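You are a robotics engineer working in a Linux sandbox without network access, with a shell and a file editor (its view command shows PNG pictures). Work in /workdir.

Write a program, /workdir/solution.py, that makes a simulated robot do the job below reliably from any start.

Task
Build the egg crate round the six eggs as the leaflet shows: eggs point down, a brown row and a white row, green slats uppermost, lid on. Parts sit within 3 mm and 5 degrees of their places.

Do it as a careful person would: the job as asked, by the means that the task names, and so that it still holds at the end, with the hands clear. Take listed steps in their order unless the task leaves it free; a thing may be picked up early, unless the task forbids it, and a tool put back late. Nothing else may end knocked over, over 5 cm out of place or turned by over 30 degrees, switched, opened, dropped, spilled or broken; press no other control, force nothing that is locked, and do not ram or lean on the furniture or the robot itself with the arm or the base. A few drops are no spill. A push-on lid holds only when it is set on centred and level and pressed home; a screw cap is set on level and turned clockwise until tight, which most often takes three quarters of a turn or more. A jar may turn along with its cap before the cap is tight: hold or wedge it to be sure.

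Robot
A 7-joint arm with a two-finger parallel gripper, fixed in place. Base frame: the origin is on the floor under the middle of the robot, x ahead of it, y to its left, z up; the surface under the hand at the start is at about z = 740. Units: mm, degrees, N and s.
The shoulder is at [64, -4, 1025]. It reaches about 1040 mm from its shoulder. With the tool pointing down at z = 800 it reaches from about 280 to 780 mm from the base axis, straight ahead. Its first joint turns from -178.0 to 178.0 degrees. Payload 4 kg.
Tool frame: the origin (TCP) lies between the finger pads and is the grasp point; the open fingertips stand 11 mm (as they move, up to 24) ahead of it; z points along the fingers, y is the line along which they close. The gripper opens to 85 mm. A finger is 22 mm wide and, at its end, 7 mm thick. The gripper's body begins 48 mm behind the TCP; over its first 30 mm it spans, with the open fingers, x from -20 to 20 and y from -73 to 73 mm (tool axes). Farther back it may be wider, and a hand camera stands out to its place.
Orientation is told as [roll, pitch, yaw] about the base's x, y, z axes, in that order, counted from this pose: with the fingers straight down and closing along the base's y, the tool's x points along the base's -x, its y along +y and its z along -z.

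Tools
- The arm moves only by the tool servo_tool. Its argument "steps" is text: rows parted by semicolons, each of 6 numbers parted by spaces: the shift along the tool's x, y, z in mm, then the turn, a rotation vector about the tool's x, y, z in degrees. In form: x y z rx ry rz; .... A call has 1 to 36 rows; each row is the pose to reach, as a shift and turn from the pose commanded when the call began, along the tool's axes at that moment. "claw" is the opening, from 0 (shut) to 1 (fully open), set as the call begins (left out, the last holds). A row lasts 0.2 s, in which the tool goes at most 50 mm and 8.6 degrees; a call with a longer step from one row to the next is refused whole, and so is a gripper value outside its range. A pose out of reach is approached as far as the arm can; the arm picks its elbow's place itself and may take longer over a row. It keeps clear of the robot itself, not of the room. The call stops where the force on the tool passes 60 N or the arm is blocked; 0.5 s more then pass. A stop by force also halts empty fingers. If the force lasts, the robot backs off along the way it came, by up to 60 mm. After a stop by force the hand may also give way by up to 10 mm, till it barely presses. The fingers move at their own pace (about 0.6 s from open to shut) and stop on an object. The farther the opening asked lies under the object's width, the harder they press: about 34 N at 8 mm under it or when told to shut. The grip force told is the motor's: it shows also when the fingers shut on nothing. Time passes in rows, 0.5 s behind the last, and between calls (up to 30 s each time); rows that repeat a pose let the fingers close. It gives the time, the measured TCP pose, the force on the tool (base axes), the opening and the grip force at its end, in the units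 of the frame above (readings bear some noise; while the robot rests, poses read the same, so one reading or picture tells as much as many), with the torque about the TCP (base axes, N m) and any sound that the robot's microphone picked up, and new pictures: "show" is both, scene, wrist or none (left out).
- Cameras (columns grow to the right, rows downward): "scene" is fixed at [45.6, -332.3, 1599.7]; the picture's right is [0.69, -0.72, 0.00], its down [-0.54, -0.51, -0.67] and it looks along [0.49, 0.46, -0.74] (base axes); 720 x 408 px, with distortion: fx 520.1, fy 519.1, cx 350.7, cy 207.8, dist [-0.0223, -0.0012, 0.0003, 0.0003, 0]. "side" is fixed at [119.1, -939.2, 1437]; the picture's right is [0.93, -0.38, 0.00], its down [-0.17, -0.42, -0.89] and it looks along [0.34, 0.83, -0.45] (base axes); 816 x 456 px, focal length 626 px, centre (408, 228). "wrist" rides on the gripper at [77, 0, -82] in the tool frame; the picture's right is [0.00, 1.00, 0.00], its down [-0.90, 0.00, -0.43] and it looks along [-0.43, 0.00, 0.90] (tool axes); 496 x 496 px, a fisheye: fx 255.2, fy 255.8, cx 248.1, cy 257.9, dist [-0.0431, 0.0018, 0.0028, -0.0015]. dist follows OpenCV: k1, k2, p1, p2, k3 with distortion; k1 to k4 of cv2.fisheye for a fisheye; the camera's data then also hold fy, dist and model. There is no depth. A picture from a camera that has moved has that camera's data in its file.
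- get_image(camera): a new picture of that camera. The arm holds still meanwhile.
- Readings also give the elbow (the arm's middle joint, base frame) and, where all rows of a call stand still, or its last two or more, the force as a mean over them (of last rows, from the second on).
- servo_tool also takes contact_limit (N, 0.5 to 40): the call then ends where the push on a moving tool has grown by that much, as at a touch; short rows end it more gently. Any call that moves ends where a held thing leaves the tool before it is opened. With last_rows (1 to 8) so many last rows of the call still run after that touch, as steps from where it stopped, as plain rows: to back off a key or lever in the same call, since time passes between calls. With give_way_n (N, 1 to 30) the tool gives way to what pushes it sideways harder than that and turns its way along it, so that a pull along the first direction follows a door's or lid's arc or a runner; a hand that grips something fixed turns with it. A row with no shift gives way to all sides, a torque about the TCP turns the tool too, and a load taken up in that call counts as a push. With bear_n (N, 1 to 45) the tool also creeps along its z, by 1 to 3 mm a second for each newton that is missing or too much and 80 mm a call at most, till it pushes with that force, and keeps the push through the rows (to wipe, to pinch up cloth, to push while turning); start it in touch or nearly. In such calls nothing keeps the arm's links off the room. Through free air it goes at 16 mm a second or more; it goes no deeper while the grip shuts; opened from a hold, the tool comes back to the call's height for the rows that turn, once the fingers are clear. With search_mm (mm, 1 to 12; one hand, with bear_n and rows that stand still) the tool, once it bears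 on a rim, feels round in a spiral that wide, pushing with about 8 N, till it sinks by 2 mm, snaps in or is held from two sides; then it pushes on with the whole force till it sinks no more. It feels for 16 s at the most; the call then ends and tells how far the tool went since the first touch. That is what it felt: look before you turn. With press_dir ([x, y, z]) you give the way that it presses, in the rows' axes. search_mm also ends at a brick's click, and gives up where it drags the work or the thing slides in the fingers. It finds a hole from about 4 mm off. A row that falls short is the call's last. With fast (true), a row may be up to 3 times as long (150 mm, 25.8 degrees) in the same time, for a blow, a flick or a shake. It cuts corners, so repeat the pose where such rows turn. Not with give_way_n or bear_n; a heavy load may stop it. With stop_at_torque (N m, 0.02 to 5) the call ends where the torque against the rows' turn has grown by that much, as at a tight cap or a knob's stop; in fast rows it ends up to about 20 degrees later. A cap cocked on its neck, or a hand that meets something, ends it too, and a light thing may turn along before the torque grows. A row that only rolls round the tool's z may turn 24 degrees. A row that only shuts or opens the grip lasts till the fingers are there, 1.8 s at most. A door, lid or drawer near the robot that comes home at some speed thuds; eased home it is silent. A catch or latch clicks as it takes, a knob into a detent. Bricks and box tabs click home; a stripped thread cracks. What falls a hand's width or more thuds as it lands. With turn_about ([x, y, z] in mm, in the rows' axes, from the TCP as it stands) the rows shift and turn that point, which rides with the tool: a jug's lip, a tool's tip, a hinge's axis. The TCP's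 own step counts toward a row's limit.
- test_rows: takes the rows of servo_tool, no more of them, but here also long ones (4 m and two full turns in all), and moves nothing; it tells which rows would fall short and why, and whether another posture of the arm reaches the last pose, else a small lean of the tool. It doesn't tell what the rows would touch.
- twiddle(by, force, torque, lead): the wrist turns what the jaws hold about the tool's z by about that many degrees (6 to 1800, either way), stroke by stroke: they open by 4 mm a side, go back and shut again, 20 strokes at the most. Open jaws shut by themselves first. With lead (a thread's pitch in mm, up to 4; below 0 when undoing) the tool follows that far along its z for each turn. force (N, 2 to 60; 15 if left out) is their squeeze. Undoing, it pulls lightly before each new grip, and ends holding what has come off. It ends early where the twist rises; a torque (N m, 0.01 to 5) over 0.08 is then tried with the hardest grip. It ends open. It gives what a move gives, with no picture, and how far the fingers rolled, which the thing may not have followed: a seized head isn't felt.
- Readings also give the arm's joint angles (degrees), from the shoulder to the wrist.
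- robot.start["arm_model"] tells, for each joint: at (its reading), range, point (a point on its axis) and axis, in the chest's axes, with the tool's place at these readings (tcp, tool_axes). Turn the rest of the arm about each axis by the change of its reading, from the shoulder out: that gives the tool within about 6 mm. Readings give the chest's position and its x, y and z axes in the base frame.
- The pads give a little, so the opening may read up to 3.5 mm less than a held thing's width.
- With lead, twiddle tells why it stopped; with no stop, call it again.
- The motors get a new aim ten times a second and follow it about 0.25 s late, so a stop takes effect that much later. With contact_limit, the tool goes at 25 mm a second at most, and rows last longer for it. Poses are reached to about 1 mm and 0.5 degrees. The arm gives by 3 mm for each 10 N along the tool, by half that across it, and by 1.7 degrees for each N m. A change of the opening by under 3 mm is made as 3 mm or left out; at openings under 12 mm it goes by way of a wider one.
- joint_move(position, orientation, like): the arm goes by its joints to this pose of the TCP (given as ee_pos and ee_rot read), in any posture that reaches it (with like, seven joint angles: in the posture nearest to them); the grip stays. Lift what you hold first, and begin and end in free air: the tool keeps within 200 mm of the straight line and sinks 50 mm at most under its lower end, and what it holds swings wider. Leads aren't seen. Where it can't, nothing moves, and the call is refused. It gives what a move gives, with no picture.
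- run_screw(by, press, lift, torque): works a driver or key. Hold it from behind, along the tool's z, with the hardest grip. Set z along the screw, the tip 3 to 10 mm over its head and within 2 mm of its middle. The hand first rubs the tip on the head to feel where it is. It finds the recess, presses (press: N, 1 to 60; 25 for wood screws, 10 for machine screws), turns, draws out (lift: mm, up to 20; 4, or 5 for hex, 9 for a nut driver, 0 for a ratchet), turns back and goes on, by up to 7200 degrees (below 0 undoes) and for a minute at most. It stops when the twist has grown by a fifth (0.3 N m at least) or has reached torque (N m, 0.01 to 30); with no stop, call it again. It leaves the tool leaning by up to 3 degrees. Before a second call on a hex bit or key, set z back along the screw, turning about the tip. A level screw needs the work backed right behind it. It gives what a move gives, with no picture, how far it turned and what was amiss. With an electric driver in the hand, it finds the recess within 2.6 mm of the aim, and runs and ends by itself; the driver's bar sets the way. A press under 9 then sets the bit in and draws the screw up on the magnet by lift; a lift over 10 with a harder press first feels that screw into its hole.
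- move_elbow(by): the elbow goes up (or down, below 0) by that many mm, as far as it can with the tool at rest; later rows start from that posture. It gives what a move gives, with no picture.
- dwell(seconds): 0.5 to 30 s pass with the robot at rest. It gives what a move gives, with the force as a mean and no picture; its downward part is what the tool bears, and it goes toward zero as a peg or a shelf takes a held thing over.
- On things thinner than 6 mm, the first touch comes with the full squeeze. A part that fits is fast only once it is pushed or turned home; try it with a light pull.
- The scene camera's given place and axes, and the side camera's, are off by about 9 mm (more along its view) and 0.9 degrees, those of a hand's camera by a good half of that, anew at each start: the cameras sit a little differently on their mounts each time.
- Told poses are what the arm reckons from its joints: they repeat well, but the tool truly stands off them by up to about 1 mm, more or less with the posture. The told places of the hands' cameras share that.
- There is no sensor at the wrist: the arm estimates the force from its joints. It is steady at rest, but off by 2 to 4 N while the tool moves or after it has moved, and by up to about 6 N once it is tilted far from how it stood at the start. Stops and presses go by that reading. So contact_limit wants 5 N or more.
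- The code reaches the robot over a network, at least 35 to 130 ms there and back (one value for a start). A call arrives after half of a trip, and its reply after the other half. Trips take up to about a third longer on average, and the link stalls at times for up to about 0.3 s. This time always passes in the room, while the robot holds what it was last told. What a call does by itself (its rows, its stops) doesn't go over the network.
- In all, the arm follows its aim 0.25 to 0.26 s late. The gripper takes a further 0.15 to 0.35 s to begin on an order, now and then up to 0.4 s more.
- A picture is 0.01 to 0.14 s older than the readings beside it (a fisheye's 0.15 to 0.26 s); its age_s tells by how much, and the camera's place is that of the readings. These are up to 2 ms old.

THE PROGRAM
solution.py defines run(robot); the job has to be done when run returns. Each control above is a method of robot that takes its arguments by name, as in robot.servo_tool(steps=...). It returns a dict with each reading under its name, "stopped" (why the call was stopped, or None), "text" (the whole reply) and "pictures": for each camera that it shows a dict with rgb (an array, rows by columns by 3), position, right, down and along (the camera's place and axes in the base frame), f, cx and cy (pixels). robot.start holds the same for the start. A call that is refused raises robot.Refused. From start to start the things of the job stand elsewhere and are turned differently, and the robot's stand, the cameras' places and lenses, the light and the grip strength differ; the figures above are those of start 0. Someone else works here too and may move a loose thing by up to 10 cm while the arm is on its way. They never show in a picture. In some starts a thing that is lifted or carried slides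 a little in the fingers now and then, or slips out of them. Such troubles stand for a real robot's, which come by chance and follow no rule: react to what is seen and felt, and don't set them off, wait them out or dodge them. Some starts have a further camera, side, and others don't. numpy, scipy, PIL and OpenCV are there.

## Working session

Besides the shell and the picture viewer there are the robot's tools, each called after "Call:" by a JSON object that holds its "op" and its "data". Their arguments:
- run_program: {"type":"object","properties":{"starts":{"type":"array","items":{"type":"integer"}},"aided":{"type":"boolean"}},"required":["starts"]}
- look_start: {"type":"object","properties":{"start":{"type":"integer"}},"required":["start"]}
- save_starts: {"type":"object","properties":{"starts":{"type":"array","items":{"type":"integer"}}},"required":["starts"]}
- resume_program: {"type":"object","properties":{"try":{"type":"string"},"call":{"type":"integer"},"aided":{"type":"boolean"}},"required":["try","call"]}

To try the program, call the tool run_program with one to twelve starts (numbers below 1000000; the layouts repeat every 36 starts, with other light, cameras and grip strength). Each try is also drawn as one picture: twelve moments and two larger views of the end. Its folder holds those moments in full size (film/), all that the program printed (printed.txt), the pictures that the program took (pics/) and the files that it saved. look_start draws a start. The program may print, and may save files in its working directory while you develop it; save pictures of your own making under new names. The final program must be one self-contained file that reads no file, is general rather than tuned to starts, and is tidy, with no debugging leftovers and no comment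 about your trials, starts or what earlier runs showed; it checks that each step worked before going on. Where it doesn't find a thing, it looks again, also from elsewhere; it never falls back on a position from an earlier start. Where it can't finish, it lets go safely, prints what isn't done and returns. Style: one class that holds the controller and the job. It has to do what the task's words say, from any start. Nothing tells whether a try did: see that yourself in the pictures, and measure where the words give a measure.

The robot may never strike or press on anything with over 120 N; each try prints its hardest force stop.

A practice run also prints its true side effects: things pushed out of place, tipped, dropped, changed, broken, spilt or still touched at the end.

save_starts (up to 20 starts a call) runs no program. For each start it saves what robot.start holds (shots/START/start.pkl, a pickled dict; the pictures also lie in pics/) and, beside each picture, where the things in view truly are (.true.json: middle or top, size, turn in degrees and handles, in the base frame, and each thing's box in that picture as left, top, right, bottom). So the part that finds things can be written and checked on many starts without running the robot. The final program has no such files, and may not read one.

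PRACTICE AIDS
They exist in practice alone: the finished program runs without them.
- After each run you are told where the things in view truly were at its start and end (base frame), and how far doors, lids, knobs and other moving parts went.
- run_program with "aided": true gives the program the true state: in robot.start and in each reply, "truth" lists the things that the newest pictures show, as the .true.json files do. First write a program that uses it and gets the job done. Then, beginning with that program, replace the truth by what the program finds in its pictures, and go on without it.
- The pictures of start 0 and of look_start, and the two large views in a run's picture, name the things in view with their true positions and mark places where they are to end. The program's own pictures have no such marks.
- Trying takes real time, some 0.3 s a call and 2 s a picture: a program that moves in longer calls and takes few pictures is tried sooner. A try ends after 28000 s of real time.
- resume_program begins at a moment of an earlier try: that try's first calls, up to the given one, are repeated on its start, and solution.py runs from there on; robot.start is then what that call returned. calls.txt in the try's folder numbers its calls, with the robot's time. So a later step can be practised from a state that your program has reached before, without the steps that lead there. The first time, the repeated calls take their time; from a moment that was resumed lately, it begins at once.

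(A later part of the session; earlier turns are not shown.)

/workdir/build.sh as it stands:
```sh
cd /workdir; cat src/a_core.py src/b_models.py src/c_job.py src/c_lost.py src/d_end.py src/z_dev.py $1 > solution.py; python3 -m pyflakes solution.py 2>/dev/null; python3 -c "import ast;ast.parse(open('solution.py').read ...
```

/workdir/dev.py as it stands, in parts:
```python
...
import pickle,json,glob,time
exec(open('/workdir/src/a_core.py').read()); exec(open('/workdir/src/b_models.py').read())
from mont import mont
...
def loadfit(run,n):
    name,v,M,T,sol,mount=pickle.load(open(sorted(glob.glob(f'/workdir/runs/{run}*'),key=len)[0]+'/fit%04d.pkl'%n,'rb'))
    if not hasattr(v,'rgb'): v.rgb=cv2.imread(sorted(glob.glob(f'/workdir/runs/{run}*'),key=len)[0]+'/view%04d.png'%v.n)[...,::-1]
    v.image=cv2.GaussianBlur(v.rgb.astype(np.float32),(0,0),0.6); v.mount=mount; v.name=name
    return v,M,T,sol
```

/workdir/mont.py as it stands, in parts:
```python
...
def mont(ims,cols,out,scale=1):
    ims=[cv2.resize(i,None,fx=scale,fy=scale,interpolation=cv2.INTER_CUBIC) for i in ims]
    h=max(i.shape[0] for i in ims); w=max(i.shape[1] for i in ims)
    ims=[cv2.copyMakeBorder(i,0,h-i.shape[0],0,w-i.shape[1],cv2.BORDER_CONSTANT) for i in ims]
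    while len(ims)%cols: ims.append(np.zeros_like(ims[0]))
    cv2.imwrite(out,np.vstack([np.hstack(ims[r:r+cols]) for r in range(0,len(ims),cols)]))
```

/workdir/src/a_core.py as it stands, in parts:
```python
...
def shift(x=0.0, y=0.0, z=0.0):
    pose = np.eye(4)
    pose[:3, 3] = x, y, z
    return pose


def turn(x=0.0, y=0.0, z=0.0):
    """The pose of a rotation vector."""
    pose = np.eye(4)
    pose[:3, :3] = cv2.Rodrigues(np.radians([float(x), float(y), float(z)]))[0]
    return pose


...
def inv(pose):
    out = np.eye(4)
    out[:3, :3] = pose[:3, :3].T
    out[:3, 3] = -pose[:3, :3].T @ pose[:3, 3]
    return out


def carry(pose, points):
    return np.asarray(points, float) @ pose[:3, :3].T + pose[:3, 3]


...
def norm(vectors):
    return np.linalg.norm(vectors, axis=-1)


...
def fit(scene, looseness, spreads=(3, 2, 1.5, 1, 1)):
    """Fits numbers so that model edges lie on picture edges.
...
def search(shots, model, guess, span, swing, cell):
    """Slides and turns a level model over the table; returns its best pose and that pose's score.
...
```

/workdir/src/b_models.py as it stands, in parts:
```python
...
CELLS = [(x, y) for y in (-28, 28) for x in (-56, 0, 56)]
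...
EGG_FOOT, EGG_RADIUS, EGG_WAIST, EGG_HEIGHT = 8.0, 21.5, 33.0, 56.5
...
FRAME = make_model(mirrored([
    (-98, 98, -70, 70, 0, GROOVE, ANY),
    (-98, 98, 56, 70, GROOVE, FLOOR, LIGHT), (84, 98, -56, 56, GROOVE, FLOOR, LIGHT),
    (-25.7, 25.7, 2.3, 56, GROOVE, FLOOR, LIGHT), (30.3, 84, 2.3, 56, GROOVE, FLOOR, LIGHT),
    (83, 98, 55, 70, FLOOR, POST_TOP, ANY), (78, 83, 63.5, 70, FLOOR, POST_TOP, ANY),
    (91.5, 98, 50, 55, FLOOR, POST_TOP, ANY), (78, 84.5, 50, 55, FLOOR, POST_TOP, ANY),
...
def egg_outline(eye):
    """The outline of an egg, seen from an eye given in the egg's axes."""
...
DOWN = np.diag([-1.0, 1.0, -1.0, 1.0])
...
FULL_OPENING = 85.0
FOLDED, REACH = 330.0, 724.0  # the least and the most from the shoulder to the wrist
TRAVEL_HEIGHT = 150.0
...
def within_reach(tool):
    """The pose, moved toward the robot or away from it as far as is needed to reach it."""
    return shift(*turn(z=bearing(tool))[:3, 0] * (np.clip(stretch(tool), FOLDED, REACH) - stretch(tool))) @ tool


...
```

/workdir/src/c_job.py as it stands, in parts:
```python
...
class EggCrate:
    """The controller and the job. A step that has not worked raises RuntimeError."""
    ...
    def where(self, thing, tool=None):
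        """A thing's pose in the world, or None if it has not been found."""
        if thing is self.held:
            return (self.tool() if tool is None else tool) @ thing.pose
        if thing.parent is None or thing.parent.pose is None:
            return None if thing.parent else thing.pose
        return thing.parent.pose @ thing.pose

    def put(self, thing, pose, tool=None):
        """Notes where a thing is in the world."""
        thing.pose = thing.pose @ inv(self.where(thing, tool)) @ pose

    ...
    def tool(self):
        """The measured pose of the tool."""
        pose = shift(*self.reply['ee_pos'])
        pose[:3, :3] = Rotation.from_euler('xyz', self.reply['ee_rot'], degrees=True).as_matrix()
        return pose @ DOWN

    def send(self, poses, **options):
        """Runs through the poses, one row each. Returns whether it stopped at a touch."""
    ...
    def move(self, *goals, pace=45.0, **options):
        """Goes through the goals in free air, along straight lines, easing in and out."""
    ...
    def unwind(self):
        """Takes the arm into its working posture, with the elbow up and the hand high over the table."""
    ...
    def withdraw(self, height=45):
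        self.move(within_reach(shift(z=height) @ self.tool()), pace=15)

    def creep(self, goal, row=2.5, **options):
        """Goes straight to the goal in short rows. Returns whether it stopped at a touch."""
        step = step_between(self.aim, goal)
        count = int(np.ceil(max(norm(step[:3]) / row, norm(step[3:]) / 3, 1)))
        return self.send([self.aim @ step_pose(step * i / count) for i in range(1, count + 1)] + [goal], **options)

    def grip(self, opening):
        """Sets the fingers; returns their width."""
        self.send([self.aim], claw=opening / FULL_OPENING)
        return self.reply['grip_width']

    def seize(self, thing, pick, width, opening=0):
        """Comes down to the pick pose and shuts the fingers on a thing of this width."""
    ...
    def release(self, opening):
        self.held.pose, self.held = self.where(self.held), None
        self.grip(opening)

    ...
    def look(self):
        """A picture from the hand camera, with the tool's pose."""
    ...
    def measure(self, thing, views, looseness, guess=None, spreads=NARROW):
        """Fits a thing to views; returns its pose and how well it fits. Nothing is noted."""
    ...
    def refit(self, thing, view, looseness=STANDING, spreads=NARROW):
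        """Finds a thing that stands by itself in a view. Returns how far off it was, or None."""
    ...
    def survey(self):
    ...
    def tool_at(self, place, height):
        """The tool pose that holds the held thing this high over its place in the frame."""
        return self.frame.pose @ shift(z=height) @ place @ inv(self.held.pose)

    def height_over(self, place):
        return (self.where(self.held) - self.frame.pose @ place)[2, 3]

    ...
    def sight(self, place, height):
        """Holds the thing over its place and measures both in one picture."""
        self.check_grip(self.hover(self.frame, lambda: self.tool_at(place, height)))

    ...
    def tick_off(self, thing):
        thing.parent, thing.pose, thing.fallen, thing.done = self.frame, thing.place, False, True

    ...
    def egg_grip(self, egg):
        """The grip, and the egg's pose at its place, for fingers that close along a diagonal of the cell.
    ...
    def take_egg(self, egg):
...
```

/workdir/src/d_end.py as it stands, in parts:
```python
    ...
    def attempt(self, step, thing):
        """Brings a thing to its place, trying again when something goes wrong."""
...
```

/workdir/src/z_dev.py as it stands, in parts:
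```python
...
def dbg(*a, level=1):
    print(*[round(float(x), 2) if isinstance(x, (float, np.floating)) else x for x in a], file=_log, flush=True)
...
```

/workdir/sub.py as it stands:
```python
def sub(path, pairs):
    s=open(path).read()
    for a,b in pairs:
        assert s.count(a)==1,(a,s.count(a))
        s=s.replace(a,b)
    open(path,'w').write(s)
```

```bash
cd /workdir && ls runs/017_start47/pics | tail -12; python3 - <<'E'
import cv2,glob,pickle
from dev import *
d='runs/017_start47/'
ims=[cv2.imread(d+'view0109.png')]
st,m=pickle.load(open(d+'drop1.pkl','rb'))
ims+=[v.rgb[...,::-1].copy() for v in m['views']]
print([t for t in m['truth'] if 'lid' in t['name']][:1])
mont(ims,4,'v/m.png')
E
grep -h "GRIP lid" runs/01[347]*/dbg.txt | sort | uniq -c
```

```text
430_wrist.json
430_wrist.png
432_wrist.json
432_wrist.png
437_scene.json
437_scene.png
441_wrist.json
441_wrist.png
443_wrist.json
443_wrist.png
445_wrist.json
445_wrist.png
[]
      1 GRIP lid (40, 15, 0)
      1 GRIP lid (40, 30, 0)
      1 GRIP lid (45, 25, 0)
      1 GRIP lid (50, 20, 0)
      1 GRIP lid (55, 40, 0)
      1 GRIP lid (55, 45, 0)
      1 GRIP lid (55, 50, 0)
      2 GRIP lid 15 0 0
      1 GRIP lid 20 5 0
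      6 GRIP lid 25 0 0
      1 GRIP lid 25 10 0
      1 GRIP lid 25 25 0
      1 GRIP lid 30 0 0
      1 GRIP lid 35 0 0
      1 GRIP lid 35 15 0
      1 GRIP lid 35 20 0
      7 GRIP lid 35 25 0
```

View /workdir/v/m.png

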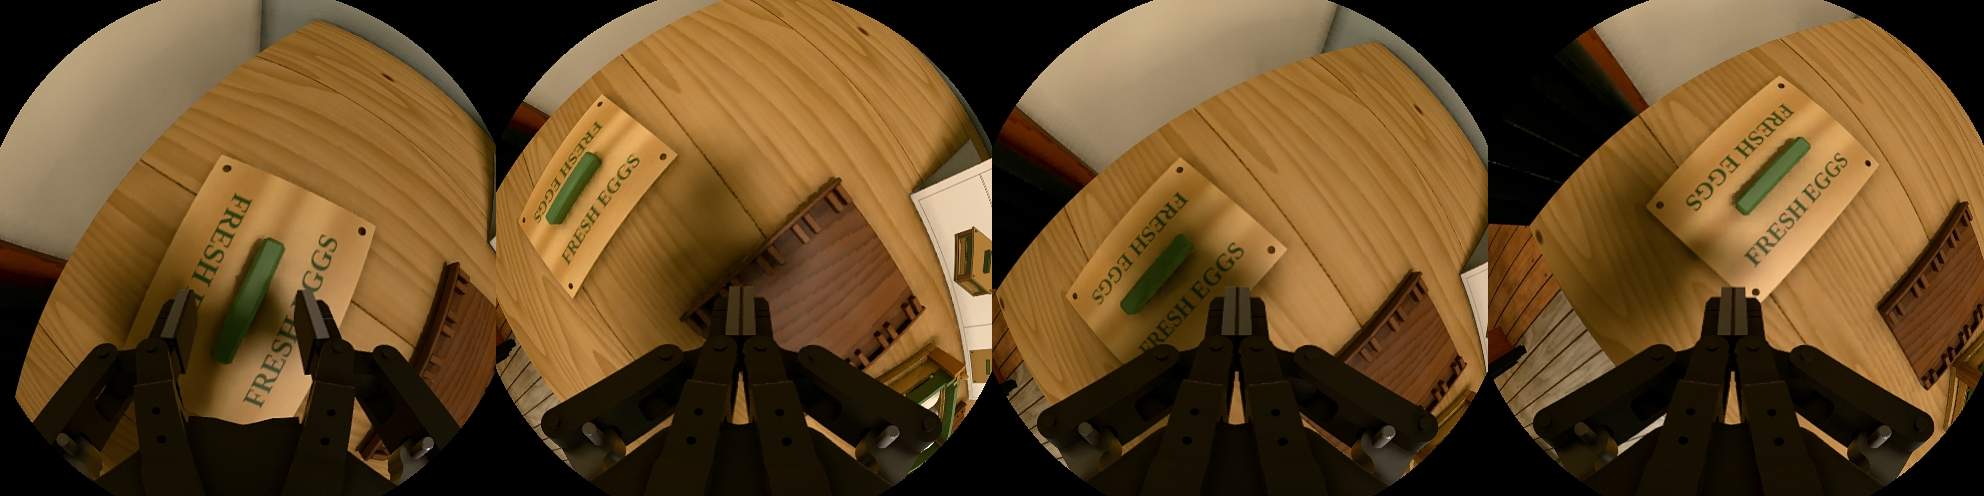

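```bash
cd /workdir && cat > egst.py <<'E'
import sys,re,glob
for d in sorted(glob.glob(f'runs/{sys.argv[1]}_start*')):
    L=open(d+'/dbg.txt').read().split('\n')
    ins=[l for l in L if l.startswith('   IN')]
    eg={}
    for l in ins:
        for m in re.finditer(r'(\w+) egg (\S+) (\S+) (\S+) t(\d+)',l):
            eg.setdefault((round(float(m[2])/56),round(float(m[3])/28)),[]).append(int(m[5]))
    print(d[9:],'  '.join(f'{k[0]},{k[1]}:{v[0]}/{v[-1]}' for k,v in sorted(eg.items())))
E
python3 egst.py 017; python3 - <<'E'
import json
t=json.load(open('/workdir/shots/0/pics/000_scene.true.json'))
print({k:v for k,v in t.items() if k!='things'})
for x in t['things']:
    if 'egg' in x['name'] or 'lid' in x['name']: print(x)
E
awk '/===== brown egg/{c++} c==2' runs/017_start56/dbg.txt | cut -c1-200 | head -32
```

```text
start44 -1,-1:0/4  -1,1:4/5  0,-1:0/0  1,-1:0/0
start45 -1,-1:0/0  0,-1:0/0  1,-1:0/0  1,1:0/0
start46 -1,-1:0/0  0,-1:0/0  1,-1:0/0  1,1:2/7
start47 -1,-1:2/0  -1,1:0/0  0,-1:0/0  1,-1:2/0
start51 -1,-1:0/0  -1,1:1/0  0,-1:0/0  1,-1:4/8
start52 
start53 -1,-1:0/0  -1,1:2/1  0,-1:0/0  1,-1:0/0
start54 -1,-1:3/8  -1,1:1/0  0,-1:0/0  1,-1:4/8
start55 -1,-1:3/3  0,-1:1/1  1,-1:8/8
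start56 -1,-1:0/0  -1,1:1/0  0,-1:4/0  1,-1:4/0
start57 -1,-1:2/0  -1,1:0/0  0,-1:2/1  1,-1:2/0
start59 -1,-1:0/0  -1,1:0/0  0,-1:0/0  1,-1:7/11
{'time_s': 0.0}
{'name': 'egg crate frame', 'centre': [651.0, 237.0, 786.0], 'size': [196.0, 140.0, 93.0], 'yaw': -87.0, 'tilt': 0, 'foot_top_z': [740.0, 833.0], 'box': [294, 129, 402, 227]}
{'name': 'brown egg', 'centre': [502.0, -154.0, 776.0], 'size': [43.0, 43.0, 56.0], 'yaw': -61.0, 'tilt': 0, 'foot_top_z': [748.0, 804.0], 'box': [439, 312, 464, 339]}
{'name': 'brown egg', 'centre': [568.0, -117.0, 776.0], 'size': [43.0, 43.0, 56.0], 'yaw': -61.0, 'tilt': 0, 'foot_top_z': [748.0, 804.0], 'box': [444, 278, 468, 303]}
{'name': 'brown egg', 'centre': [635.0, -80.0, 776.0], 'size': [43.0, 43.0, 56.0], 'yaw': -61.0, 'tilt': 0, 'foot_top_z': [748.0, 804.0], 'box': [449, 247, 471, 271]}
{'name': 'white egg', 'centre': [540.0, -221.0, 776.0], 'size': [43.0, 43.0, 56.0], 'yaw': -61.0, 'tilt': 0, 'foot_top_z': [748.0, 804.0], 'box': [481, 321, 508, 348]}
===== brown egg 213.2
GRIP brown egg 0 -135.0
move [539.68 -74.82 841.69] 171 err [-0.3  -0.07 -0.21 -0.   -0.   -0.09] st 501 t 220.6
  fit 64 view 36 egg tray [-0.29  0.02  0.24  0.01  0.01  0.09] share 0.77/434
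  fit 65 view 36 brown egg [-0.03 -0.09 -0.02 -0.    0.   -0.  ] share 0.88/60
move [539.33 -74.85 816.92] 171 err [-0.68  0.36 -0.48 -0.   -0.   -0.08] st 496 t 222.0
gripped brown egg 42.0 11.3 [ 0.03  0.06 -0.55 -0.   -0.   -0.07]
move [539.33 -74.81 861.99] 171 err [ 0.59  0.11 -0.31 -0.   -0.   -0.06] st 507 t 227.8
  TRUTH brown egg off [-0.29  1.01 -0.62] tilt 0 w 42.0 t 227.8
  fit 66 view 37 brown egg [ 0.68  0.02  0.03 -0.   -0.01  0.  ] share 0.93/32
move [606.46 244.45 891.74] 123 err [-0.11 -0.47 -0.16  0.2  -0.   -0.05] st 624 t 231.3
  TRUTH brown egg off [-2.06 -0.49 -1.25] tilt 0 w 42.0 t 231.3
  fit 67 view 38 frame [-0.34 -0.53 -0.19  0.01  0.02  0.02] share 0.79/522
  fit 68 view 38 brown egg [-0.37 -0.11 -0.01 -0.01  0.01 -0.  ] share 0.85/33
move [605.75 245.2  831.56] 123 err [-0.27  0.24 -0.14  0.17 -0.    0.05] st 609 t 233.1
  TRUTH brown egg off [-1.48 -1.   -1.04] tilt 0 w 42.0 t 233.1
  fit 69 view 39 frame [ 0.72 -0.06  0.16 -0.01  0.05 -0.04] share 0.76/631
  fit 70 view 39 brown egg [-0.24  0.02 -0.02  0.    0.01 -0.  ] share 0.91/33
move [605.46 244.7  808.78] 123 err [-0.28 -0.11  0.08 -0.06  0.2  -0.05] st 605 t 234.3
down [-0.38 -0.39  0.43  0.09  0.1   0.03] [0.4, 0.9, 1.4]
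move [606.02 244.66 842.27] 123 err [ 0.54  0.01 -0.03 -0.05 -0.03 -0.05] st 612 t 239.4
  fit 71 view 40 frame [-0.07  0.05 -0.3  -0.01  0.05  0.01] share 0.74/608
  fit 72 view 40 brown egg [-0.79 -0.2   2.42  0.    0.2   0.  ] share 0.90/60
LEFT brown egg [-0.79 -0.2   2.42  0.    0.2   0.  ] 0.9 60
   IN long divider 0.6 1.3 20.7 t0; cross divider -27.3 2.3 20.7 t0; cross divider 28.2 1.2 20.7 t0; brown egg 0.7 -27.3 36.7 t4; brown egg -55.8 -26.4 36.7 t0
```

```bash
cd /workdir && cat > x6.py <<'E'

def run(robot):
    j=EggCrate(robot)
    try:
        j.grip(0); j.unwind()
        g=shift(620.2,240.3,880.1)@turn(z=123)@DOWN
        j.move(g); g=j.aim
        def show(tag): 
            t=j.tool(); dbg(tag, j.aim[:3,3], t[:3,3], j.reply['ee_rot'], j.reply['ft_force'], j.reply['time_s'])
        show('0')
        for i in list(range(1,13))+list(range(11,-1,-1)):
            j.send([shift(x=0.25*i)@g]*2); show('x%.2f'%(0.25*i))
        for i in list(range(1,9))+list(range(7,-1,-1)):
            j.send([g@turn(y=0.2*i)]*2); show('ry%.2f'%(0.2*i))
    except RuntimeError as e: dbg('TROUBLE',e)
E
sh build.sh x6.py
```

```text
(no output)
```

Call:
{"op": "run_program", "data": {"starts": [56]}}

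```text
start 56: the program ran to its end; ended at 52 s after 43 calls; force stops 0; side effects: none; picture: runs/018_start56/film.png
truly, at the start (base frame, mm): egg crate frame middle [634.0, 238.0, 786.0], turned -102.0 degrees; long slat middle [569.0, 460.0, 763.0], turned -89.0 degrees; short slat middle [540.0, 45.0, 763.0], turned -90.0 degrees; long slat middle [613.0, 460.0, 763.0], turned -89.0 degrees; short slat middle [584.0, 45.0, 763.0], turned -90.0 degrees; long slat middle [657.0, 461.0, 763.0], turned -89.0 degrees; short slat middle [628.0, 45.0, 763.0], turned -90.0 degrees; long slat middle [701.0, 462.0, 763.0], turned -89.0 degrees; short slat middle [672.0, 45.0, 763.0], turned -90.0 degrees; long divider middle [745.0, 462.0, 762.0], turned -89.0 degrees; cross divider middle [716.0, 45.0, 762.0], turned -90.0 degrees; cross divider middle [760.0, 45.0, 762.0], turned -90.0 degrees; brown egg middle [540.0, -76.0, 776.0], turned -109.0 degrees; brown egg middle [611.0, -101.0, 776.0], turned -109.0 degrees; brown egg middle [683.0, -127.0, 776.0], turned -109.0 degrees; white egg middle [514.0, -148.0, 776.0], turned -109.0 degrees
truly, at the end (base frame, mm): egg crate frame middle [634.0, 238.0, 786.0], turned -102.0 degrees; long slat middle [569.0, 460.0, 763.0], turned -89.0 degrees; short slat middle [540.0, 45.0, 763.0], turned -90.0 degrees; long slat middle [613.0, 460.0, 763.0], turned -89.0 degrees; short slat middle [584.0, 45.0, 763.0], turned -90.0 degrees; long slat middle [657.0, 461.0, 763.0], turned -89.0 degrees; short slat middle [628.0, 45.0, 763.0], turned -90.0 degrees; long slat middle [701.0, 462.0, 763.0], turned -89.0 degrees; short slat middle [672.0, 45.0, 763.0], turned -90.0 degrees; long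 divider middle [745.0, 462.0, 762.0], turned -89.0 degrees; cross divider middle [716.0, 45.0, 762.0], turned -90.0 degrees; cross divider middle [760.0, 45.0, 762.0], turned -90.0 degrees; brown egg middle [540.0, -76.0, 776.0], turned -109.0 degrees; brown egg middle [611.0, -101.0, 776.0], turned -109.0 degrees; brown egg middle [683.0, -127.0, 776.0], turned -109.0 degrees; white egg middle [514.0, -148.0, 776.0], turned -109.0 degrees
```

```bash
cd /workdir && cut -c1-140 runs/018_start56/dbg.txt
```

```text
unwound [7.0, 15.9, -5.1, 91.7, 3.7, 62.6, -13.4]
move [620.19 240.33 880.08] 123 err [ 0.04  0.73  0.78 -0.12  0.35 -0.43] st 631 t 12.2
0 [620.1  240.26 879.97] [619.6 239.9 879.3] [0.1, 0.3, 123.4] [0.6, 1.2, 0.1] 12.2
x0.25 [620.32 240.29 879.97] [619.6 239.9 879.5] [0.1, 0.3, 123.4] [0.6, 1.0, 0.1] 13.2
x0.50 [620.6  240.23 879.97] [619.6 239.8 879.4] [0.1, 0.3, 123.4] [0.6, 1.0, -0.1] 14.1
x0.75 [620.82 240.26 879.97] [620.4 240.6 879.4] [0.1, 0.3, 123.4] [0.6, 1.1, -0.3] 15.1
x1.00 [621.04 240.28 879.97] [620.4 240.6 879.5] [0.1, 0.3, 123.4] [0.5, 1.1, -0.2] 16.1
x1.25 [621.32 240.22 879.97] [621.  239.9 879.5] [0.1, 0.3, 123.4] [0.6, 0.9, -0.3] 17.1
x1.50 [621.63 240.3  879.97] [620.9 239.9 879.5] [0.1, 0.3, 123.4] [0.6, 0.7, -0.3] 18.1
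x1.75 [621.9  240.24 879.97] [620.9 239.9 879.5] [0.1, 0.3, 123.4] [0.5, 1.0, -0.4] 19.1
x2.00 [622.13 240.27 879.97] [621.4 240.2 879.6] [0.1, 0.3, 123.4] [0.9, 0.8, -0.3] 20.1
x2.25 [622.35 240.29 879.97] [621.5 240.2 879.8] [0.1, 0.3, 123.4] [0.7, 0.9, -0.7] 21.1
x2.50 [622.62 240.23 879.97] [621.4 240.2 879.8] [0.1, 0.3, 123.4] [0.9, 1.0, -0.5] 22.1
x2.75 [622.85 240.26 879.97] [622.9 240.2 879.5] [0.1, 0.3, 123.4] [0.3, 0.8, -0.5] 23.1
x3.00 [623.07 240.29 879.97] [622.9 240.2 879.6] [0.1, 0.3, 123.4] [0.3, 0.8, -0.3] 24.0
x2.75 [622.85 240.26 879.97] [622.8 240.2 879.6] [0.1, 0.3, 123.4] [0.4, 0.6, -0.3] 25.0
x2.50 [622.62 240.23 879.97] [622.9 240.2 879.6] [0.1, 0.3, 123.4] [0.4, 0.6, -0.3] 26.0
x2.25 [622.35 240.29 879.97] [621.6 240.2 879.6] [0.1, 0.3, 123.4] [1.2, 0.7, -0.8] 27.0
x2.00 [622.13 240.27 879.97] [621.6 240.2 879.5] [0.1, 0.3, 123.4] [1.2, 0.8, -0.7] 28.0
x1.75 [621.9  240.24 879.97] [621.6 240.2 879.5] [0.1, 0.3, 123.4] [1.1, 0.7, -0.7] 29.0
x1.50 [621.63 240.3  879.97] [621.6 240.2 879.5] [0.1, 0.3, 123.4] [1.2, 0.6, -0.8] 30.0
x1.25 [621.32 240.22 879.97] [621.6 240.2 879.5] [0.1, 0.3, 123.4] [1.2, 0.5, -0.9] 30.9
x1.00 [621.04 240.28 879.97] [620.2 240.  879.6] [0.1, 0.3, 123.4] [1.8, 0.8, -0.3] 32.0
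x0.75 [620.82 240.26 879.97] [620.2 240.  879.6] [0.1, 0.3, 123.4] [1.6, 0.8, -0.4] 32.9
x0.50 [620.6  240.23 879.97] [620.2 240.  879.6] [0.1, 0.3, 123.4] [1.5, 0.8, -0.4] 33.9
x0.25 [620.32 240.29 879.97] [620.2 240.  879.6] [0.1, 0.3, 123.4] [1.5, 1.0, -0.2] 34.9
x0.00 [620.1  240.26 879.97] [620.2 239.9 879.6] [0.1, 0.3, 123.4] [1.7, 0.7, -0.5] 35.9
ry0.20 [620.1  240.26 879.97] [620.2 240.  879.6] [0.1, 0.3, 123.4] [1.5, 0.7, -0.3] 36.9
ry0.40 [620.1  240.26 879.97] [620.2 240.  879.6] [0.1, 0.3, 123.4] [1.6, 0.7, -0.4] 37.9
ry0.60 [620.1  240.26 879.97] [620.2 240.  879.6] [0.0, 0.8, 123.4] [1.8, 1.1, -0.1] 38.9
ry0.80 [620.1  240.26 879.97] [620.2 240.  879.6] [0.0, 0.8, 123.4] [2.0, 1.1, -0.2] 39.9
ry1.00 [620.1  240.26 879.97] [620.2 240.  879.6] [0.0, 0.8, 123.4] [1.9, 1.0, -0.1] 40.9
ry1.20 [620.1  240.26 879.97] [620.1 240.1 879.7] [-0.1, 1.3, 123.4] [2.2, 0.7, -0.2] 41.9
ry1.40 [620.1  240.26 879.97] [620.1 240.1 879.6] [-0.1, 1.3, 123.4] [2.3, 0.5, -0.4] 42.8
ry1.60 [620.1  240.26 879.97] [619.5 240.4 880.1] [0.1, 1.7, 123.3] [2.3, 0.8, -0.6] 43.9
ry1.40 [620.1  240.26 879.97] [619.5 240.2 879.8] [0.1, 1.7, 123.3] [2.4, 0.9, -0.8] 44.9
ry1.20 [620.1  240.26 879.97] [619.2 240.5 880.1] [0.2, 1.4, 123.4] [2.0, 1.5, -0.2] 45.9
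ry1.00 [620.1  240.26 879.97] [619.6 240.1 879.7] [0.2, 1.2, 123.3] [1.7, 0.3, -0.6] 46.9
ry0.80 [620.1  240.26 879.97] [619.6 240.1 879.8] [0.2, 1.2, 123.3] [1.7, 0.3, -0.7] 47.9
ry0.60 [620.1  240.26 879.97] [619.7 240.  879.8] [0.3, 0.7, 123.3] [1.6, 1.0, -0.9] 48.9
ry0.40 [620.1  240.26 879.97] [619.6 240.  879.8] [0.3, 0.7, 123.3] [1.6, 0.9, -0.9] 49.9
ry0.20 [620.1  240.26 879.97] [619.6 240.  879.9] [0.0, 0.1, 123.3] [1.3, 1.0, -1.1] 50.9
ry0.00 [620.1  240.26 879.97] [619.6 239.9 879.9] [0.0, 0.1, 123.3] [1.4, 1.0, -1.0] 51.8
```

```bash
cd /workdir && cat > e1.py <<'E'
from dev import *
import re,sys
from multiprocessing import Pool
def job(d):
    run=d[5:]; out=[]
    L=open(d+'/dbg.txt').read().split('\n')
    for i,l in enumerate(L):
        if not l.startswith('LEFT') or 'egg' not in l: continue
        n=int(re.search(r'fit (\d+)',L[i-2])[1])
        v,M,T,sol=loadfit(run,n)
        if v.name!='frame': continue
        cam=v.tool@v.mount; F=cam@T
        for t in v.truth:
            if 'egg' not in t['name'] or 'frame' in t['name']: continue
            c=carry(inv(F),t['centre'])
            if abs(c[0])>100 or abs(c[1])>70: continue
            cell=min(CELLS,key=lambda q:norm(c[:2]-q))
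            P=T@shift(*cell,EGG_FOOT)
            so=[(m,p) for m,p in sol if norm(p[:3,3]-P[:3,3])>10]+[(FRAME,T)]
            m=egg_outline(inv(P)[:3,3])
            r=fit(lambda x:[(v,m,P@shift(x[0],x[1],x[2]),so)],(3,3,0.1))
            r2=fit(lambda x:[(v,m,P@shift(x[0],x[1],x[2]),so)],(3,3,3))
            e=inv(P)[:3,3]
            out.append((run,n,t['name'][:5],cell,t['tilt'],r.numbers[:2],r2.numbers,round(r.share,2),r.count,round(np.degrees(np.arctan2(norm(e[:2]),e[2]-33))),round(norm(e))))
    return out
if __name__=='__main__':
    with Pool(8) as p: R=sum(p.map(job,sorted(glob.glob(f'runs/{sys.argv[1]}_start*'))),[])
    for lo,hi in((0,0),(1,2),(3,4),(5,30)):
        for amax in (20,90):
            S=[r for r in R if lo<=r[4]<=hi and r[8]>40 and r[9]<amax]
            if not S: continue
            a=np.array([norm(r[5]) for r in S]); z=np.array([r[6][2] for r in S])
            print(lo,hi,amax,len(S),'offset pct',np.percentile(a,[5,25,50,75,95]),'z',z.mean(),z.std())
    for r in R:
        if r[0].endswith(('54','55')) : print(*r)
E
nproc; python3 e1.py 017
```

```text
2
0 0 90 26 offset pct [0.21 0.28 0.42 0.71 0.87] z 1.6893379698988948 0.8045782983841459
1 2 90 14 offset pct [0.27 0.41 0.54 0.65 1.02] z 1.34560180356054 0.891076590573357
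3 4 20 1 offset pct [0.52 0.52 0.52 0.52 0.52] z 3.745673037382018 0.0
3 4 90 10 offset pct [0.25 0.71 0.96 1.45 1.63] z 1.7108900670191463 1.241696167634668
5 30 90 4 offset pct [1.3  1.55 1.65 1.77 2.03] z 0.8648511660564858 1.2678337293341713
017_start54 62 brown (-56, -28) 3 [ 0.64 -0.56] [ 0.73 -0.44 -0.28] 0.74 53 27 184
017_start54 71 brown (0, -28) 0 [0.19 0.66] [0.51 1.07 1.62] 0.69 60 28 185
017_start54 71 brown (-56, -28) 3 [-1.18 -0.77] [-1.12 -0.7   0.35] 0.85 13 41 207
017_start54 80 brown (0, -28) 0 [-0.29  0.11] [-0.09 -0.04  0.49] 0.8 18 41 206
017_start54 80 brown (-56, -28) 4 [0. 0.] [0. 0. 0.] 0.0 0 51 239
017_start54 80 brown (56, -28) 4 [0.86 0.13] [ 0.92 -0.01  0.37] 0.71 53 27 184
017_start54 90 brown (0, -28) 0 [-0.24 -0.17] [-0.21 -0.17 -0.01] 0.38 8 48 227
017_start54 90 brown (-56, -28) 4 [-0.86  0.62] [-0.75  0.45 -0.4 ] 0.79 14 41 207
017_start54 90 brown (56, -28) 4 [0. 0.] [0. 0. 0.] 0.0 0 55 258
017_start54 90 white (-56, 28) 1 [0.07 0.46] [-0.89  0.98  1.76] 0.72 53 27 184
017_start54 99 brown (0, -28) 0 [0.06 0.46] [0.13 0.48 0.11] 0.73 15 40 207
017_start54 99 brown (-56, -28) 4 [1.31 1.55] [ 0.88  1.02 -1.01] 0.6 10 48 228
017_start54 99 brown (56, -28) 4 [ 0.7  -0.78] [0.77 0.01 1.12] 0.85 60 37 201
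017_start54 99 white (-56, 28) 1 [0.38 0.  ] [ 0.34 -0.05 -0.13] 0.89 11 41 208
017_start54 108 brown (0, -28) 0 [1.32 2.18] [ 0.73  1.78 -1.26] 0.62 8 48 228
017_start54 108 brown (-56, -28) 4 [0. 0.] [0. 0. 0.] 0.0 0 55 259
017_start54 108 brown (56, -28) 4 [ 0.36 -0.3 ] [ 0.36 -0.27  0.07] 0.76 18 40 207
017_start54 108 white (-56, 28) 1 [0. 0.] [0. 0. 0.] 0.0 0 51 241
017_start55 73 brown (-56, -28) 3 [1.64 0.46] [-0.3  -0.3   2.94] 0.74 54 28 201
017_start55 82 brown (-56, -28) 3 [-0.21  0.45] [-0.16  0.5   0.16] 0.97 14 40 222
017_start55 82 brown (0, -28) 1 [0.2  0.47] [0.59 0.87 1.61] 0.79 60 28 200
017_start55 91 brown (-56, -28) 3 [0. 0.] [0. 0. 0.] 0.0 0 46 255
017_start55 91 brown (0, -28) 1 [-0.17 -0.51] [-0.23 -0.46 -0.13] 1.0 12 35 224
017_start55 91 brown (56, -28) 8 [-0.15 -1.64] [-0.24 -1.51 -0.48] 0.79 56 23 205
```

```bash
cd /workdir && cat > egst.py <<'E'
import sys,re,glob
for d in sorted(glob.glob(f'runs/{sys.argv[1]}_start*')):
    L=open(d+'/dbg.txt').read().split('\n')
    ins=[l for l in L if l.startswith('   IN')][3:]
    eg={}
    for i,l in enumerate(ins):
        for m in re.finditer(r'(\w+) egg (\S+) (\S+) (\S+) t(\d+)',l):
            eg.setdefault((round(float(m[2])/56),round(float(m[3])/28)),['.']*len(ins))[i]='%x'%min(int(m[5]),15)
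    print(d[9:],'  '.join(f'{k[0]:2},{k[1]:2}:'+''.join(v[:6])+'|'+''.join(v[6:]) for k,v in sorted(eg.items())))
E
python3 egst.py 017
```

```text
start44 -1,-1:000011|122222444  -1, 1:...444|445555555   0,-1:.00000|000000000   1,-1:..0000|000000000
start45 -1,-1:000000|000000000   0,-1:.00000|000000000   1,-1:..0000|000000000   1, 1:.....0|000000000
start46 -1,-1:000000|000000000   0,-1:.00000|000000000   1,-1:..0000|000000000   1, 1:.....2|566666667
start47 -1,-1:222333|10000000  -1, 1:...000|00000000   0,-1:.00000|00000000   1,-1:..2222|00000000
start51 -1,-1:000000|000000000  -1, 1:...111|000000000   0,-1:.00000|000000000   1,-1:..4555|788888888
start52 
start53 -1,-1:000000|000000000  -1, 1:...222|111111111   0,-1:.00000|000000000   1,-1:..0000|000000000
start54 -1,-1:334444|688888888  -1, 1:...111|000000000   0,-1:.00000|000000000   1,-1:..4444|677778888
start55 -1,-1:333|   0,-1:.11|   1,-1:..8|
start56 -1,-1:000000|000000000  -1, 1:...111|000000000   0,-1:.44444|666600000   1,-1:..4444|000000000
start57 -1,-1:222222|111111100  -1, 1:...000|000000000   0,-1:.22222|111111111   1,-1:..2220|000000000
start59 -1,-1:000000|000000000  -1, 1:...000|000000000   0,-1:.00000|000000000   1,-1:..7777|8aabbbbbb
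```

```bash
cd /workdir && cat > x7.py <<'E'

def run(robot):
    j=EggCrate(robot)
    try:
        j.survey()
        known=[]
        tr=robot.get_image(camera='scene')['truth']
        for e in j.eggs:
            if any('egg' in t['name'] and 'frame' not in t['name'] and norm(np.array(t['centre'][:2])-j.where(e)[:2,3])<10 for t in tr): known.append(e)
        for d in j.dividers: j.attempt(j.set_part,d)
        rng=np.random.default_rng(int(abs(robot.start['ee_pos'][0])*10))
        for egg in known:
            j.take_egg(egg); grip=j.egg_grip(egg)[0] if 0 else None
            j.sight(egg.place,95)
            grip0=None
            for k in range(7):
                j.sight(egg.place,35)
                if grip0 is None: grip0=inv(egg.pose)
                j.move(j.tool_at(egg.place,12))
                h=[-2,0,2.5][int(rng.integers(3))]
                j.creep(j.tool_at(egg.place,max(h,1.5)))
                for n in range(8):
                    miss=carry(j.where(egg),[0,0,10])-carry(j.frame.pose@egg.place,[0,0,10])
                    if norm(miss[:2])<0.3: break
                    j.send([shift(*(-0.7*miss[:2]),rng.uniform(-.3,.3))@j.aim]*2)
                if h<1.5: j.send([shift(z=h-j.height_over(egg.place))@j.aim]*2)
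                miss=carry(inv(j.frame.pose@egg.place),carry(j.where(egg),[0,0,10]))-[0,0,10]
                F=j.reply['ft_force']
                j.release(egg.width+7); j.tick_off(egg); j.withdraw(65)
                cell=carry(j.frame.pose@egg.place,[0,0,33])
                j.move(within_reach(shift(*(cell-(j.aim@j.mount)[:3,3])[:2])@j.aim))
                v=j.look(); j.refit(j.frame,v)
                f=j.measure(egg,[v],(0.01,0.01,0.5,10,10,0.01))
                t=min([t for t in v.truth if 'frame' not in t['name']],key=lambda t:norm(np.array(t['centre'])-cell))
                dbg('TRIAL',egg.place[:2,3],k,'h',h,'n',n,'miss',miss,'Fz',F[2],'meas',f.change[2:5],'|%.1f|'%norm(f.change[3:5]),'%.2f/%d'%(f.share,f.count),'true',t['tilt'],t['centre'][2])
                if k==6: break
                j.put(egg,f.pose)
                pick=j.where(egg)@grip0
                j.move(shift(z=45)@pick,claw=54/85)
                j.move(shift(z=20)@pick)
                j.seize(egg,pick,egg.width,egg.width-5)
                egg.pose[:3, 3] -= carry(egg.pose, [0, 0, EGG_WAIST]) * [0, 1, 0]
                j.move(shift(z=20)@pick,pace=15)
    except RuntimeError as e: dbg('TROUBLE',e)
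E
python3 - <<'E'
from sub import sub
sub('/workdir/src/b_models.py',[("FOLDED, REACH = 330.0,","FOLDED, REACH = 280.0,")])
E
sh build.sh x7.py
```

```text
(no output)
```

Call:
{"op": "run_program", "data": {"starts": [54,59], "aided": true}}

```text
start 54: the program ran to its end; ended at 800 s after 586 calls; force stops 0; side effects: none; picture: runs/019_start54/film.png
truly, at the start (base frame, mm): egg crate frame middle [625.0, 229.0, 786.0], turned -95.0 degrees; long slat middle [442.0, 456.0, 763.0], turned -92.0 degrees; short slat middle [540.0, 45.0, 763.0], turned -90.0 degrees; long slat middle [486.0, 454.0, 763.0], turned -92.0 degrees; short slat middle [584.0, 45.0, 763.0], turned -90.0 degrees; long slat middle [530.0, 453.0, 763.0], turned -92.0 degrees; short slat middle [628.0, 45.0, 763.0], turned -90.0 degrees; long slat middle [574.0, 452.0, 763.0], turned -92.0 degrees; short slat middle [672.0, 45.0, 763.0], turned -90.0 degrees; long divider middle [618.0, 450.0, 762.0], turned -92.0 degrees; cross divider middle [716.0, 45.0, 762.0], turned -90.0 degrees; cross divider middle [760.0, 45.0, 762.0], turned -90.0 degrees; brown egg middle [507.0, -103.0, 776.0], turned -81.0 degrees; brown egg middle [582.0, -91.0, 776.0], turned -81.0 degrees; brown egg middle [657.0, -78.0, 776.0], turned -81.0 degrees; white egg middle [519.0, -178.0, 776.0], turned -81.0 degrees
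truly, at the end (base frame, mm): egg crate frame middle [624.0, 229.0, 786.0], turned -96.0 degrees; long slat middle [442.0, 456.0, 763.0], turned -92.0 degrees; short slat middle [540.0, 45.0, 763.0], turned -90.0 degrees; long slat middle [486.0, 454.0, 763.0], turned -92.0 degrees; short slat middle [584.0, 45.0, 763.0], turned -90.0 degrees; long slat middle [531.0, 453.0, 763.0], turned -92.0 degrees; short slat middle [628.0, 45.0, 763.0], turned -90.0 degrees; long slat middle [575.0, 452.0, 763.0], turned -92.0 degrees; short slat middle [672.0, 45.0, 763.0], turned -90.0 degrees; long divider middle [624.0, 229.0, 760.0], turned -96.0 degrees; cross divider middle [627.0, 257.0, 760.0], turned 174.0 degrees; cross divider middle [620.0, 202.0, 760.0], turned 174.0 degrees; brown egg middle [602.0, 288.0, 775.0], turned 69.0 degrees; brown egg middle [589.0, 177.0, 775.0], turned 152.0 degrees; brown egg middle [595.0, 232.0, 775.0], turned -136.0 degrees; white egg middle [651.0, 226.0, 775.0], turned -111.0 degrees

start 59: the program ran to its end; ended at 865 s after 602 calls; force stops 0; side effects: none; picture: runs/019_start59/film.png
truly, at the start (base frame, mm): egg crate frame middle [615.0, 228.0, 786.0], turned -95.0 degrees; long slat middle [543.0, 477.0, 763.0], turned -88.0 degrees; short slat middle [535.0, 42.0, 763.0], turned -89.0 degrees; long slat middle [587.0, 478.0, 763.0], turned -88.0 degrees; short slat middle [579.0, 43.0, 763.0], turned -89.0 degrees; long slat middle [631.0, 479.0, 763.0], turned -88.0 degrees; short slat middle [623.0, 44.0, 763.0], turned -89.0 degrees; long slat middle [675.0, 481.0, 763.0], turned -88.0 degrees; short slat middle [667.0, 45.0, 763.0], turned -89.0 degrees; long divider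 middle [719.0, 482.0, 762.0], turned -88.0 degrees; cross divider middle [711.0, 46.0, 762.0], turned -89.0 degrees; cross divider middle [755.0, 46.0, 762.0], turned -89.0 degrees; brown egg middle [541.0, -176.0, 776.0], turned -54.0 degrees; brown egg middle [603.0, -131.0, 776.0], turned -54.0 degrees; brown egg middle [664.0, -86.0, 776.0], turned -54.0 degrees; white egg middle [586.0, -237.0, 776.0], turned -54.0 degrees
truly, at the end (base frame, mm): egg crate frame middle [611.0, 229.0, 786.0], turned -96.0 degrees; long slat middle [542.0, 477.0, 763.0], turned -88.0 degrees; short slat middle [535.0, 42.0, 763.0], turned -89.0 degrees; long slat middle [586.0, 478.0, 763.0], turned -88.0 degrees; short slat middle [579.0, 43.0, 763.0], turned -89.0 degrees; long slat middle [630.0, 479.0, 763.0], turned -88.0 degrees; short slat middle [623.0, 44.0, 763.0], turned -89.0 degrees; long slat middle [674.0, 480.0, 763.0], turned -88.0 degrees; short slat middle [667.0, 45.0, 763.0], turned -89.0 degrees; long divider middle [610.0, 229.0, 760.0], turned -96.0 degrees; cross divider middle [614.0, 257.0, 760.0], turned 174.0 degrees; cross divider middle [608.0, 201.0, 760.0], turned 174.0 degrees; brown egg middle [589.0, 288.0, 775.0], turned 99.0 degrees; brown egg middle [583.0, 232.0, 775.0], turned -81.0 degrees; brown egg middle [578.0, 175.0, 775.0], turned 173.0 degrees; white egg middle [646.0, 285.0, 776.0], turned 6.0 degrees
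```

```bash
cd /workdir && grep -hE "TRIAL|TROUBLE" runs/019_start*/dbg.txt | cut -c6-140
```

```text
 [-56. -28.] 0 h 2.5 n 3 miss [ 0.1  -0.23  2.26] Fz 1.8 meas [ 0.    0.   -3.83] |3.8| 0.87/60 true 5 776.0
 [-56. -28.] 1 h 0 n 0 miss [-0.24  0.16  1.16] Fz 3.4 meas [-0.    0.25 -4.41] |4.4| 0.87/60 true 5 775.0
 [-56. -28.] 2 h 0 n 7 miss [0.14 0.64 1.03] Fz 3.4 meas [-0.02  2.83 -1.37] |3.1| 0.83/60 true 4 775.0
 [-56. -28.] 3 h 0 n 0 miss [-0.34  0.12  1.22] Fz 3.9 meas [-0.13  1.92 -1.97] |2.7| 0.83/60 true 4 775.0
 [-56. -28.] 4 h 2.5 n 7 miss [-0.58  0.93  3.22] Fz 1.1 meas [0.04 4.75 2.66] |5.4| 0.90/60 true 6 775.0
 [-56. -28.] 5 h 2.5 n 1 miss [-0.04  0.24  2.5 ] Fz 3.0 meas [ 0.04 -5.87 -2.89] |6.5| 0.92/60 true 6 775.0
 [-56. -28.] 6 h 0 n 6 miss [-0.22  0.18  0.62] Fz 0.9 meas [-0.03  1.18 -0.23] |1.2| 0.85/60 true 2 775.0
 [  0. -28.] 0 h 2.5 n 7 miss [ 0.35 -0.19  3.45] Fz 0.9 meas [-0.    1.5  -2.77] |3.1| 0.66/60 true 3 776.0
 [  0. -28.] 1 h 0 n 7 miss [-0.26  0.33  0.83] Fz 0.9 meas [0.11 1.08 2.41] |2.6| 0.68/60 true 3 776.0
 [  0. -28.] 2 h 0 n 7 miss [-0.04 -0.5   0.42] Fz 3.5 meas [ 0.06 -1.02  1.37] |1.7| 0.83/60 true 2 776.0
 [  0. -28.] 3 h 0 n 0 miss [ 0.09 -0.03 -0.6 ] Fz 2.9 meas [-0.01 -2.52 -0.66] |2.6| 0.72/60 true 4 776.0
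 [  0. -28.] 4 h 0 n 3 miss [-0.16  0.24  0.66] Fz 2.0 meas [-0.02 -5.17  0.79] |5.2| 0.67/60 true 5 776.0
 [  0. -28.] 5 h 0 n 3 miss [-0.15 -0.04  0.65] Fz 3.5 meas [-0.   -2.8   0.04] |2.8| 0.58/60 true 4 776.0
 [  0. -28.] 6 h 2.5 n 5 miss [-0.17 -0.24  2.96] Fz 1.3 meas [ 0.07 -1.47  2.56] |2.9| 0.61/60 true 7 775.0
 [ 56. -28.] 0 h 0 n 1 miss [-0.39 -0.13  0.37] Fz 3.3 meas [-0.05 -0.3  -0.6 ] |0.7| 0.70/60 true 0 776.0
 [ 56. -28.] 1 h 0 n 7 miss [-0.26 -0.18  0.05] Fz 4.6 meas [-0.07  0.47  0.38] |0.6| 0.65/60 true 1 776.0
 [ 56. -28.] 2 h 2.5 n 0 miss [-0.16 -0.02  2.4 ] Fz 1.5 meas [ 0.01 -1.17 -0.47] |1.3| 0.75/60 true 1 776.0
 [ 56. -28.] 3 h -2 n 0 miss [ 0.11 -0.56  0.06] Fz 6.0 meas [ 0.    0.27 -0.49] |0.6| 0.68/60 true 0 776.0
 [ 56. -28.] 4 h 2.5 n 0 miss [ 0.14 -0.14  2.17] Fz 1.4 meas [ 0.03  3.64 -3.75] |5.2| 0.78/60 true 5 776.0
 [ 56. -28.] 5 h 0 n 0 miss [-0.03 -0.38  1.08] Fz 3.8 meas [ 0.03 -0.53 -7.92] |7.9| 0.67/60 true 9 775.0
 [ 56. -28.] 6 h -2 n 0 miss [-0.04 -0.05  0.18] Fz 5.7 meas [ 0.05 -0.73 -1.01] |1.2| 0.72/60 true 1 776.0
 [ 0. 28.] 0 h -2 n 6 miss [-0.13 -0.32 -0.46] Fz 5.1 meas [ 0.24  1.5  -0.16] |1.5| 0.83/60 true 0 775.0
 [ 0. 28.] 1 h -2 n 0 miss [-0.19  0.07 -0.47] Fz 6.3 meas [0.23 0.31 0.25] |0.4| 0.77/60 true 1 775.0
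 [ 0. 28.] 2 h 0 n 0 miss [-0.34 -0.23  0.32] Fz 2.2 meas [ 0.21  1.06 -0.8 ] |1.3| 0.78/60 true 1 775.0
 [ 0. 28.] 3 h -2 n 7 miss [-0.25  0.2  -0.08] Fz 5.2 meas [ 0.27  0.54 -1.57] |1.7| 0.83/60 true 2 775.0
 [ 0. 28.] 4 h -2 n 0 miss [-0.45  0.26 -0.33] Fz 4.5 meas [0.23 0.89 0.04] |0.9| 0.73/60 true 1 775.0
 [ 0. 28.] 5 h 0 n 7 miss [-0.11 -0.06  0.86] Fz 2.6 meas [ 0.21 -0.36  0.58] |0.7| 0.78/60 true 2 775.0
 [ 0. 28.] 6 h -2 n 1 miss [-0.57  0.28  0.35] Fz 6.3 meas [ 0.26 -0.2  -0.45] |0.5| 0.90/60 true 1 775.0
 [-56. -28.] 0 h -2 n 0 miss [ 0.69 -0.17  0.83] Fz 3.3 meas [0.04 1.15 5.07] |5.2| 0.90/60 true 4 775.0
 [-56. -28.] 1 h 0 n 7 miss [ 0.08 -0.19  1.14] Fz 0.4 meas [-0.05  2.05 -2.53] |3.3| 0.90/60 true 4 775.0
 [-56. -28.] 2 h 2.5 n 2 miss [-0.05 -0.22  2.28] Fz 0.5 meas [-0.1  -1.61 -1.86] |2.5| 0.95/60 true 3 775.0
 [-56. -28.] 3 h 2.5 n 1 miss [0.29 0.03 2.69] Fz -1.0 meas [-0.12 -1.04 -0.04] |1.0| 0.93/60 true 1 775.0
 [-56. -28.] 4 h -2 n 7 miss [ 0.89  0.35 -0.22] Fz 2.7 meas [-0.11 -0.07  0.4 ] |0.4| 0.95/60 true 0 775.0
 [-56. -28.] 5 h 2.5 n 6 miss [ 0.15 -0.15  2.23] Fz -1.6 meas [ 0.15 -6.33 -5.63] |8.5| 0.87/60 true 9 775.0
 [-56. -28.] 6 h 0 n 5 miss [-0.35 -0.14 -0.08] Fz 0.1 meas [-0.11 -0.07 -0.32] |0.3| 0.93/60 true 1 775.0
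 [  0. -28.] 0 h 2.5 n 0 miss [-0.1  -0.07  2.2 ] Fz -0.5 meas [-0.09  4.6   3.06] |5.5| 0.78/60 true 7 775.0
 [  0. -28.] 1 h 2.5 n 7 miss [ 0.6  -0.04  2.98] Fz -0.8 meas [-0.12  6.53  0.06] |6.5| 0.80/60 true 7 775.0
 [  0. -28.] 2 h 2.5 n 0 miss [0.16 0.01 2.28] Fz 1.5 meas [-0.07  4.63  4.52] |6.5| 0.80/60 true 6 775.0
 [  0. -28.] 3 h 0 n 4 miss [0.03 0.16 0.1 ] Fz -0.3 meas [-0.11  0.82  0.38] |0.9| 0.82/60 true 0 775.0
 [  0. -28.] 4 h 0 n 7 miss [-0.19 -0.37  0.09] Fz -0.2 meas [-0.   -0.29  0.68] |0.7| 0.72/60 true 1 775.0
 [  0. -28.] 5 h -2 n 7 miss [-0.   -0.19  0.24] Fz 3.3 meas [-0.12  0.52  0.52] |0.7| 0.83/60 true 0 775.0
 [  0. -28.] 6 h -2 n 7 miss [ 0.1  -0.04 -0.65] Fz 1.8 meas [-0.11  0.46  0.66] |0.8| 0.88/60 true 0 775.0
 [ 56. -28.] 0 h 0 n 0 miss [-0.11  0.13  0.78] Fz 1.3 meas [0.06 1.08 0.06] |1.1| 0.83/60 true 1 776.0
 [ 56. -28.] 1 h 0 n 7 miss [-0.19 -0.11  0.36] Fz -1.2 meas [0.06 0.44 0.16] |0.5| 0.83/60 true 1 776.0
 [ 56. -28.] 2 h 0 n 1 miss [0.17 0.04 0.22] Fz 1.3 meas [-0.07  2.44 -0.34] |2.5| 0.85/60 true 3 776.0
 [ 56. -28.] 3 h 0 n 0 miss [-0.03  0.12  0.31] Fz 0.2 meas [-0.01  0.26 -3.42] |3.4| 0.92/60 true 3 776.0
 [ 56. -28.] 4 h -2 n 2 miss [ 0.03  0.16 -0.06] Fz 3.8 meas [0.04 0.99 0.06] |1.0| 0.85/60 true 1 776.0
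 [ 56. -28.] 5 h 0 n 7 miss [-0.33  0.03  0.35] Fz -0.2 meas [-0.01  0.18  3.61] |3.6| 0.78/60 true 4 776.0
 [ 56. -28.] 6 h 2.5 n 0 miss [0.04 0.08 2.55] Fz -0.4 meas [ 0.06  5.51 -0.55] |5.5| 0.90/60 true 6 776.0
 [-56.  28.] 0 h 2.5 n 7 miss [0.12 0.83 1.05] Fz -0.6 meas [-0.01  2.36  1.74] |2.9| 0.73/60 true 4 775.0
 [-56.  28.] 1 h -2 n 7 miss [0.12 0.07 0.3 ] Fz 3.9 meas [ 0.01 -1.01  1.87] |2.1| 0.78/60 true 1 775.0
 [-56.  28.] 2 h 2.5 n 7 miss [0.86 0.26 2.56] Fz -1.4 meas [ 0.   -3.88 -3.75] |5.4| 0.76/60 true 5 775.0
 [-56.  28.] 3 h 0 n 0 miss [ 0.05 -0.15  0.08] Fz 0.0 meas [ 0.05  1.   -0.55] |1.1| 0.72/60 true 2 775.0
 [-56.  28.] 4 h 2.5 n 7 miss [0.26 0.46 1.23] Fz 0.3 meas [ 0.04 -1.83 -2.93] |3.5| 0.81/60 true 3 775.0
 [-56.  28.] 5 h -2 n 0 miss [-0.25 -0.1  -0.2 ] Fz 4.3 meas [-0.03 -0.35 -0.07] |0.4| 0.74/60 true 1 775.0
LE it has slipped out of the fingers
```

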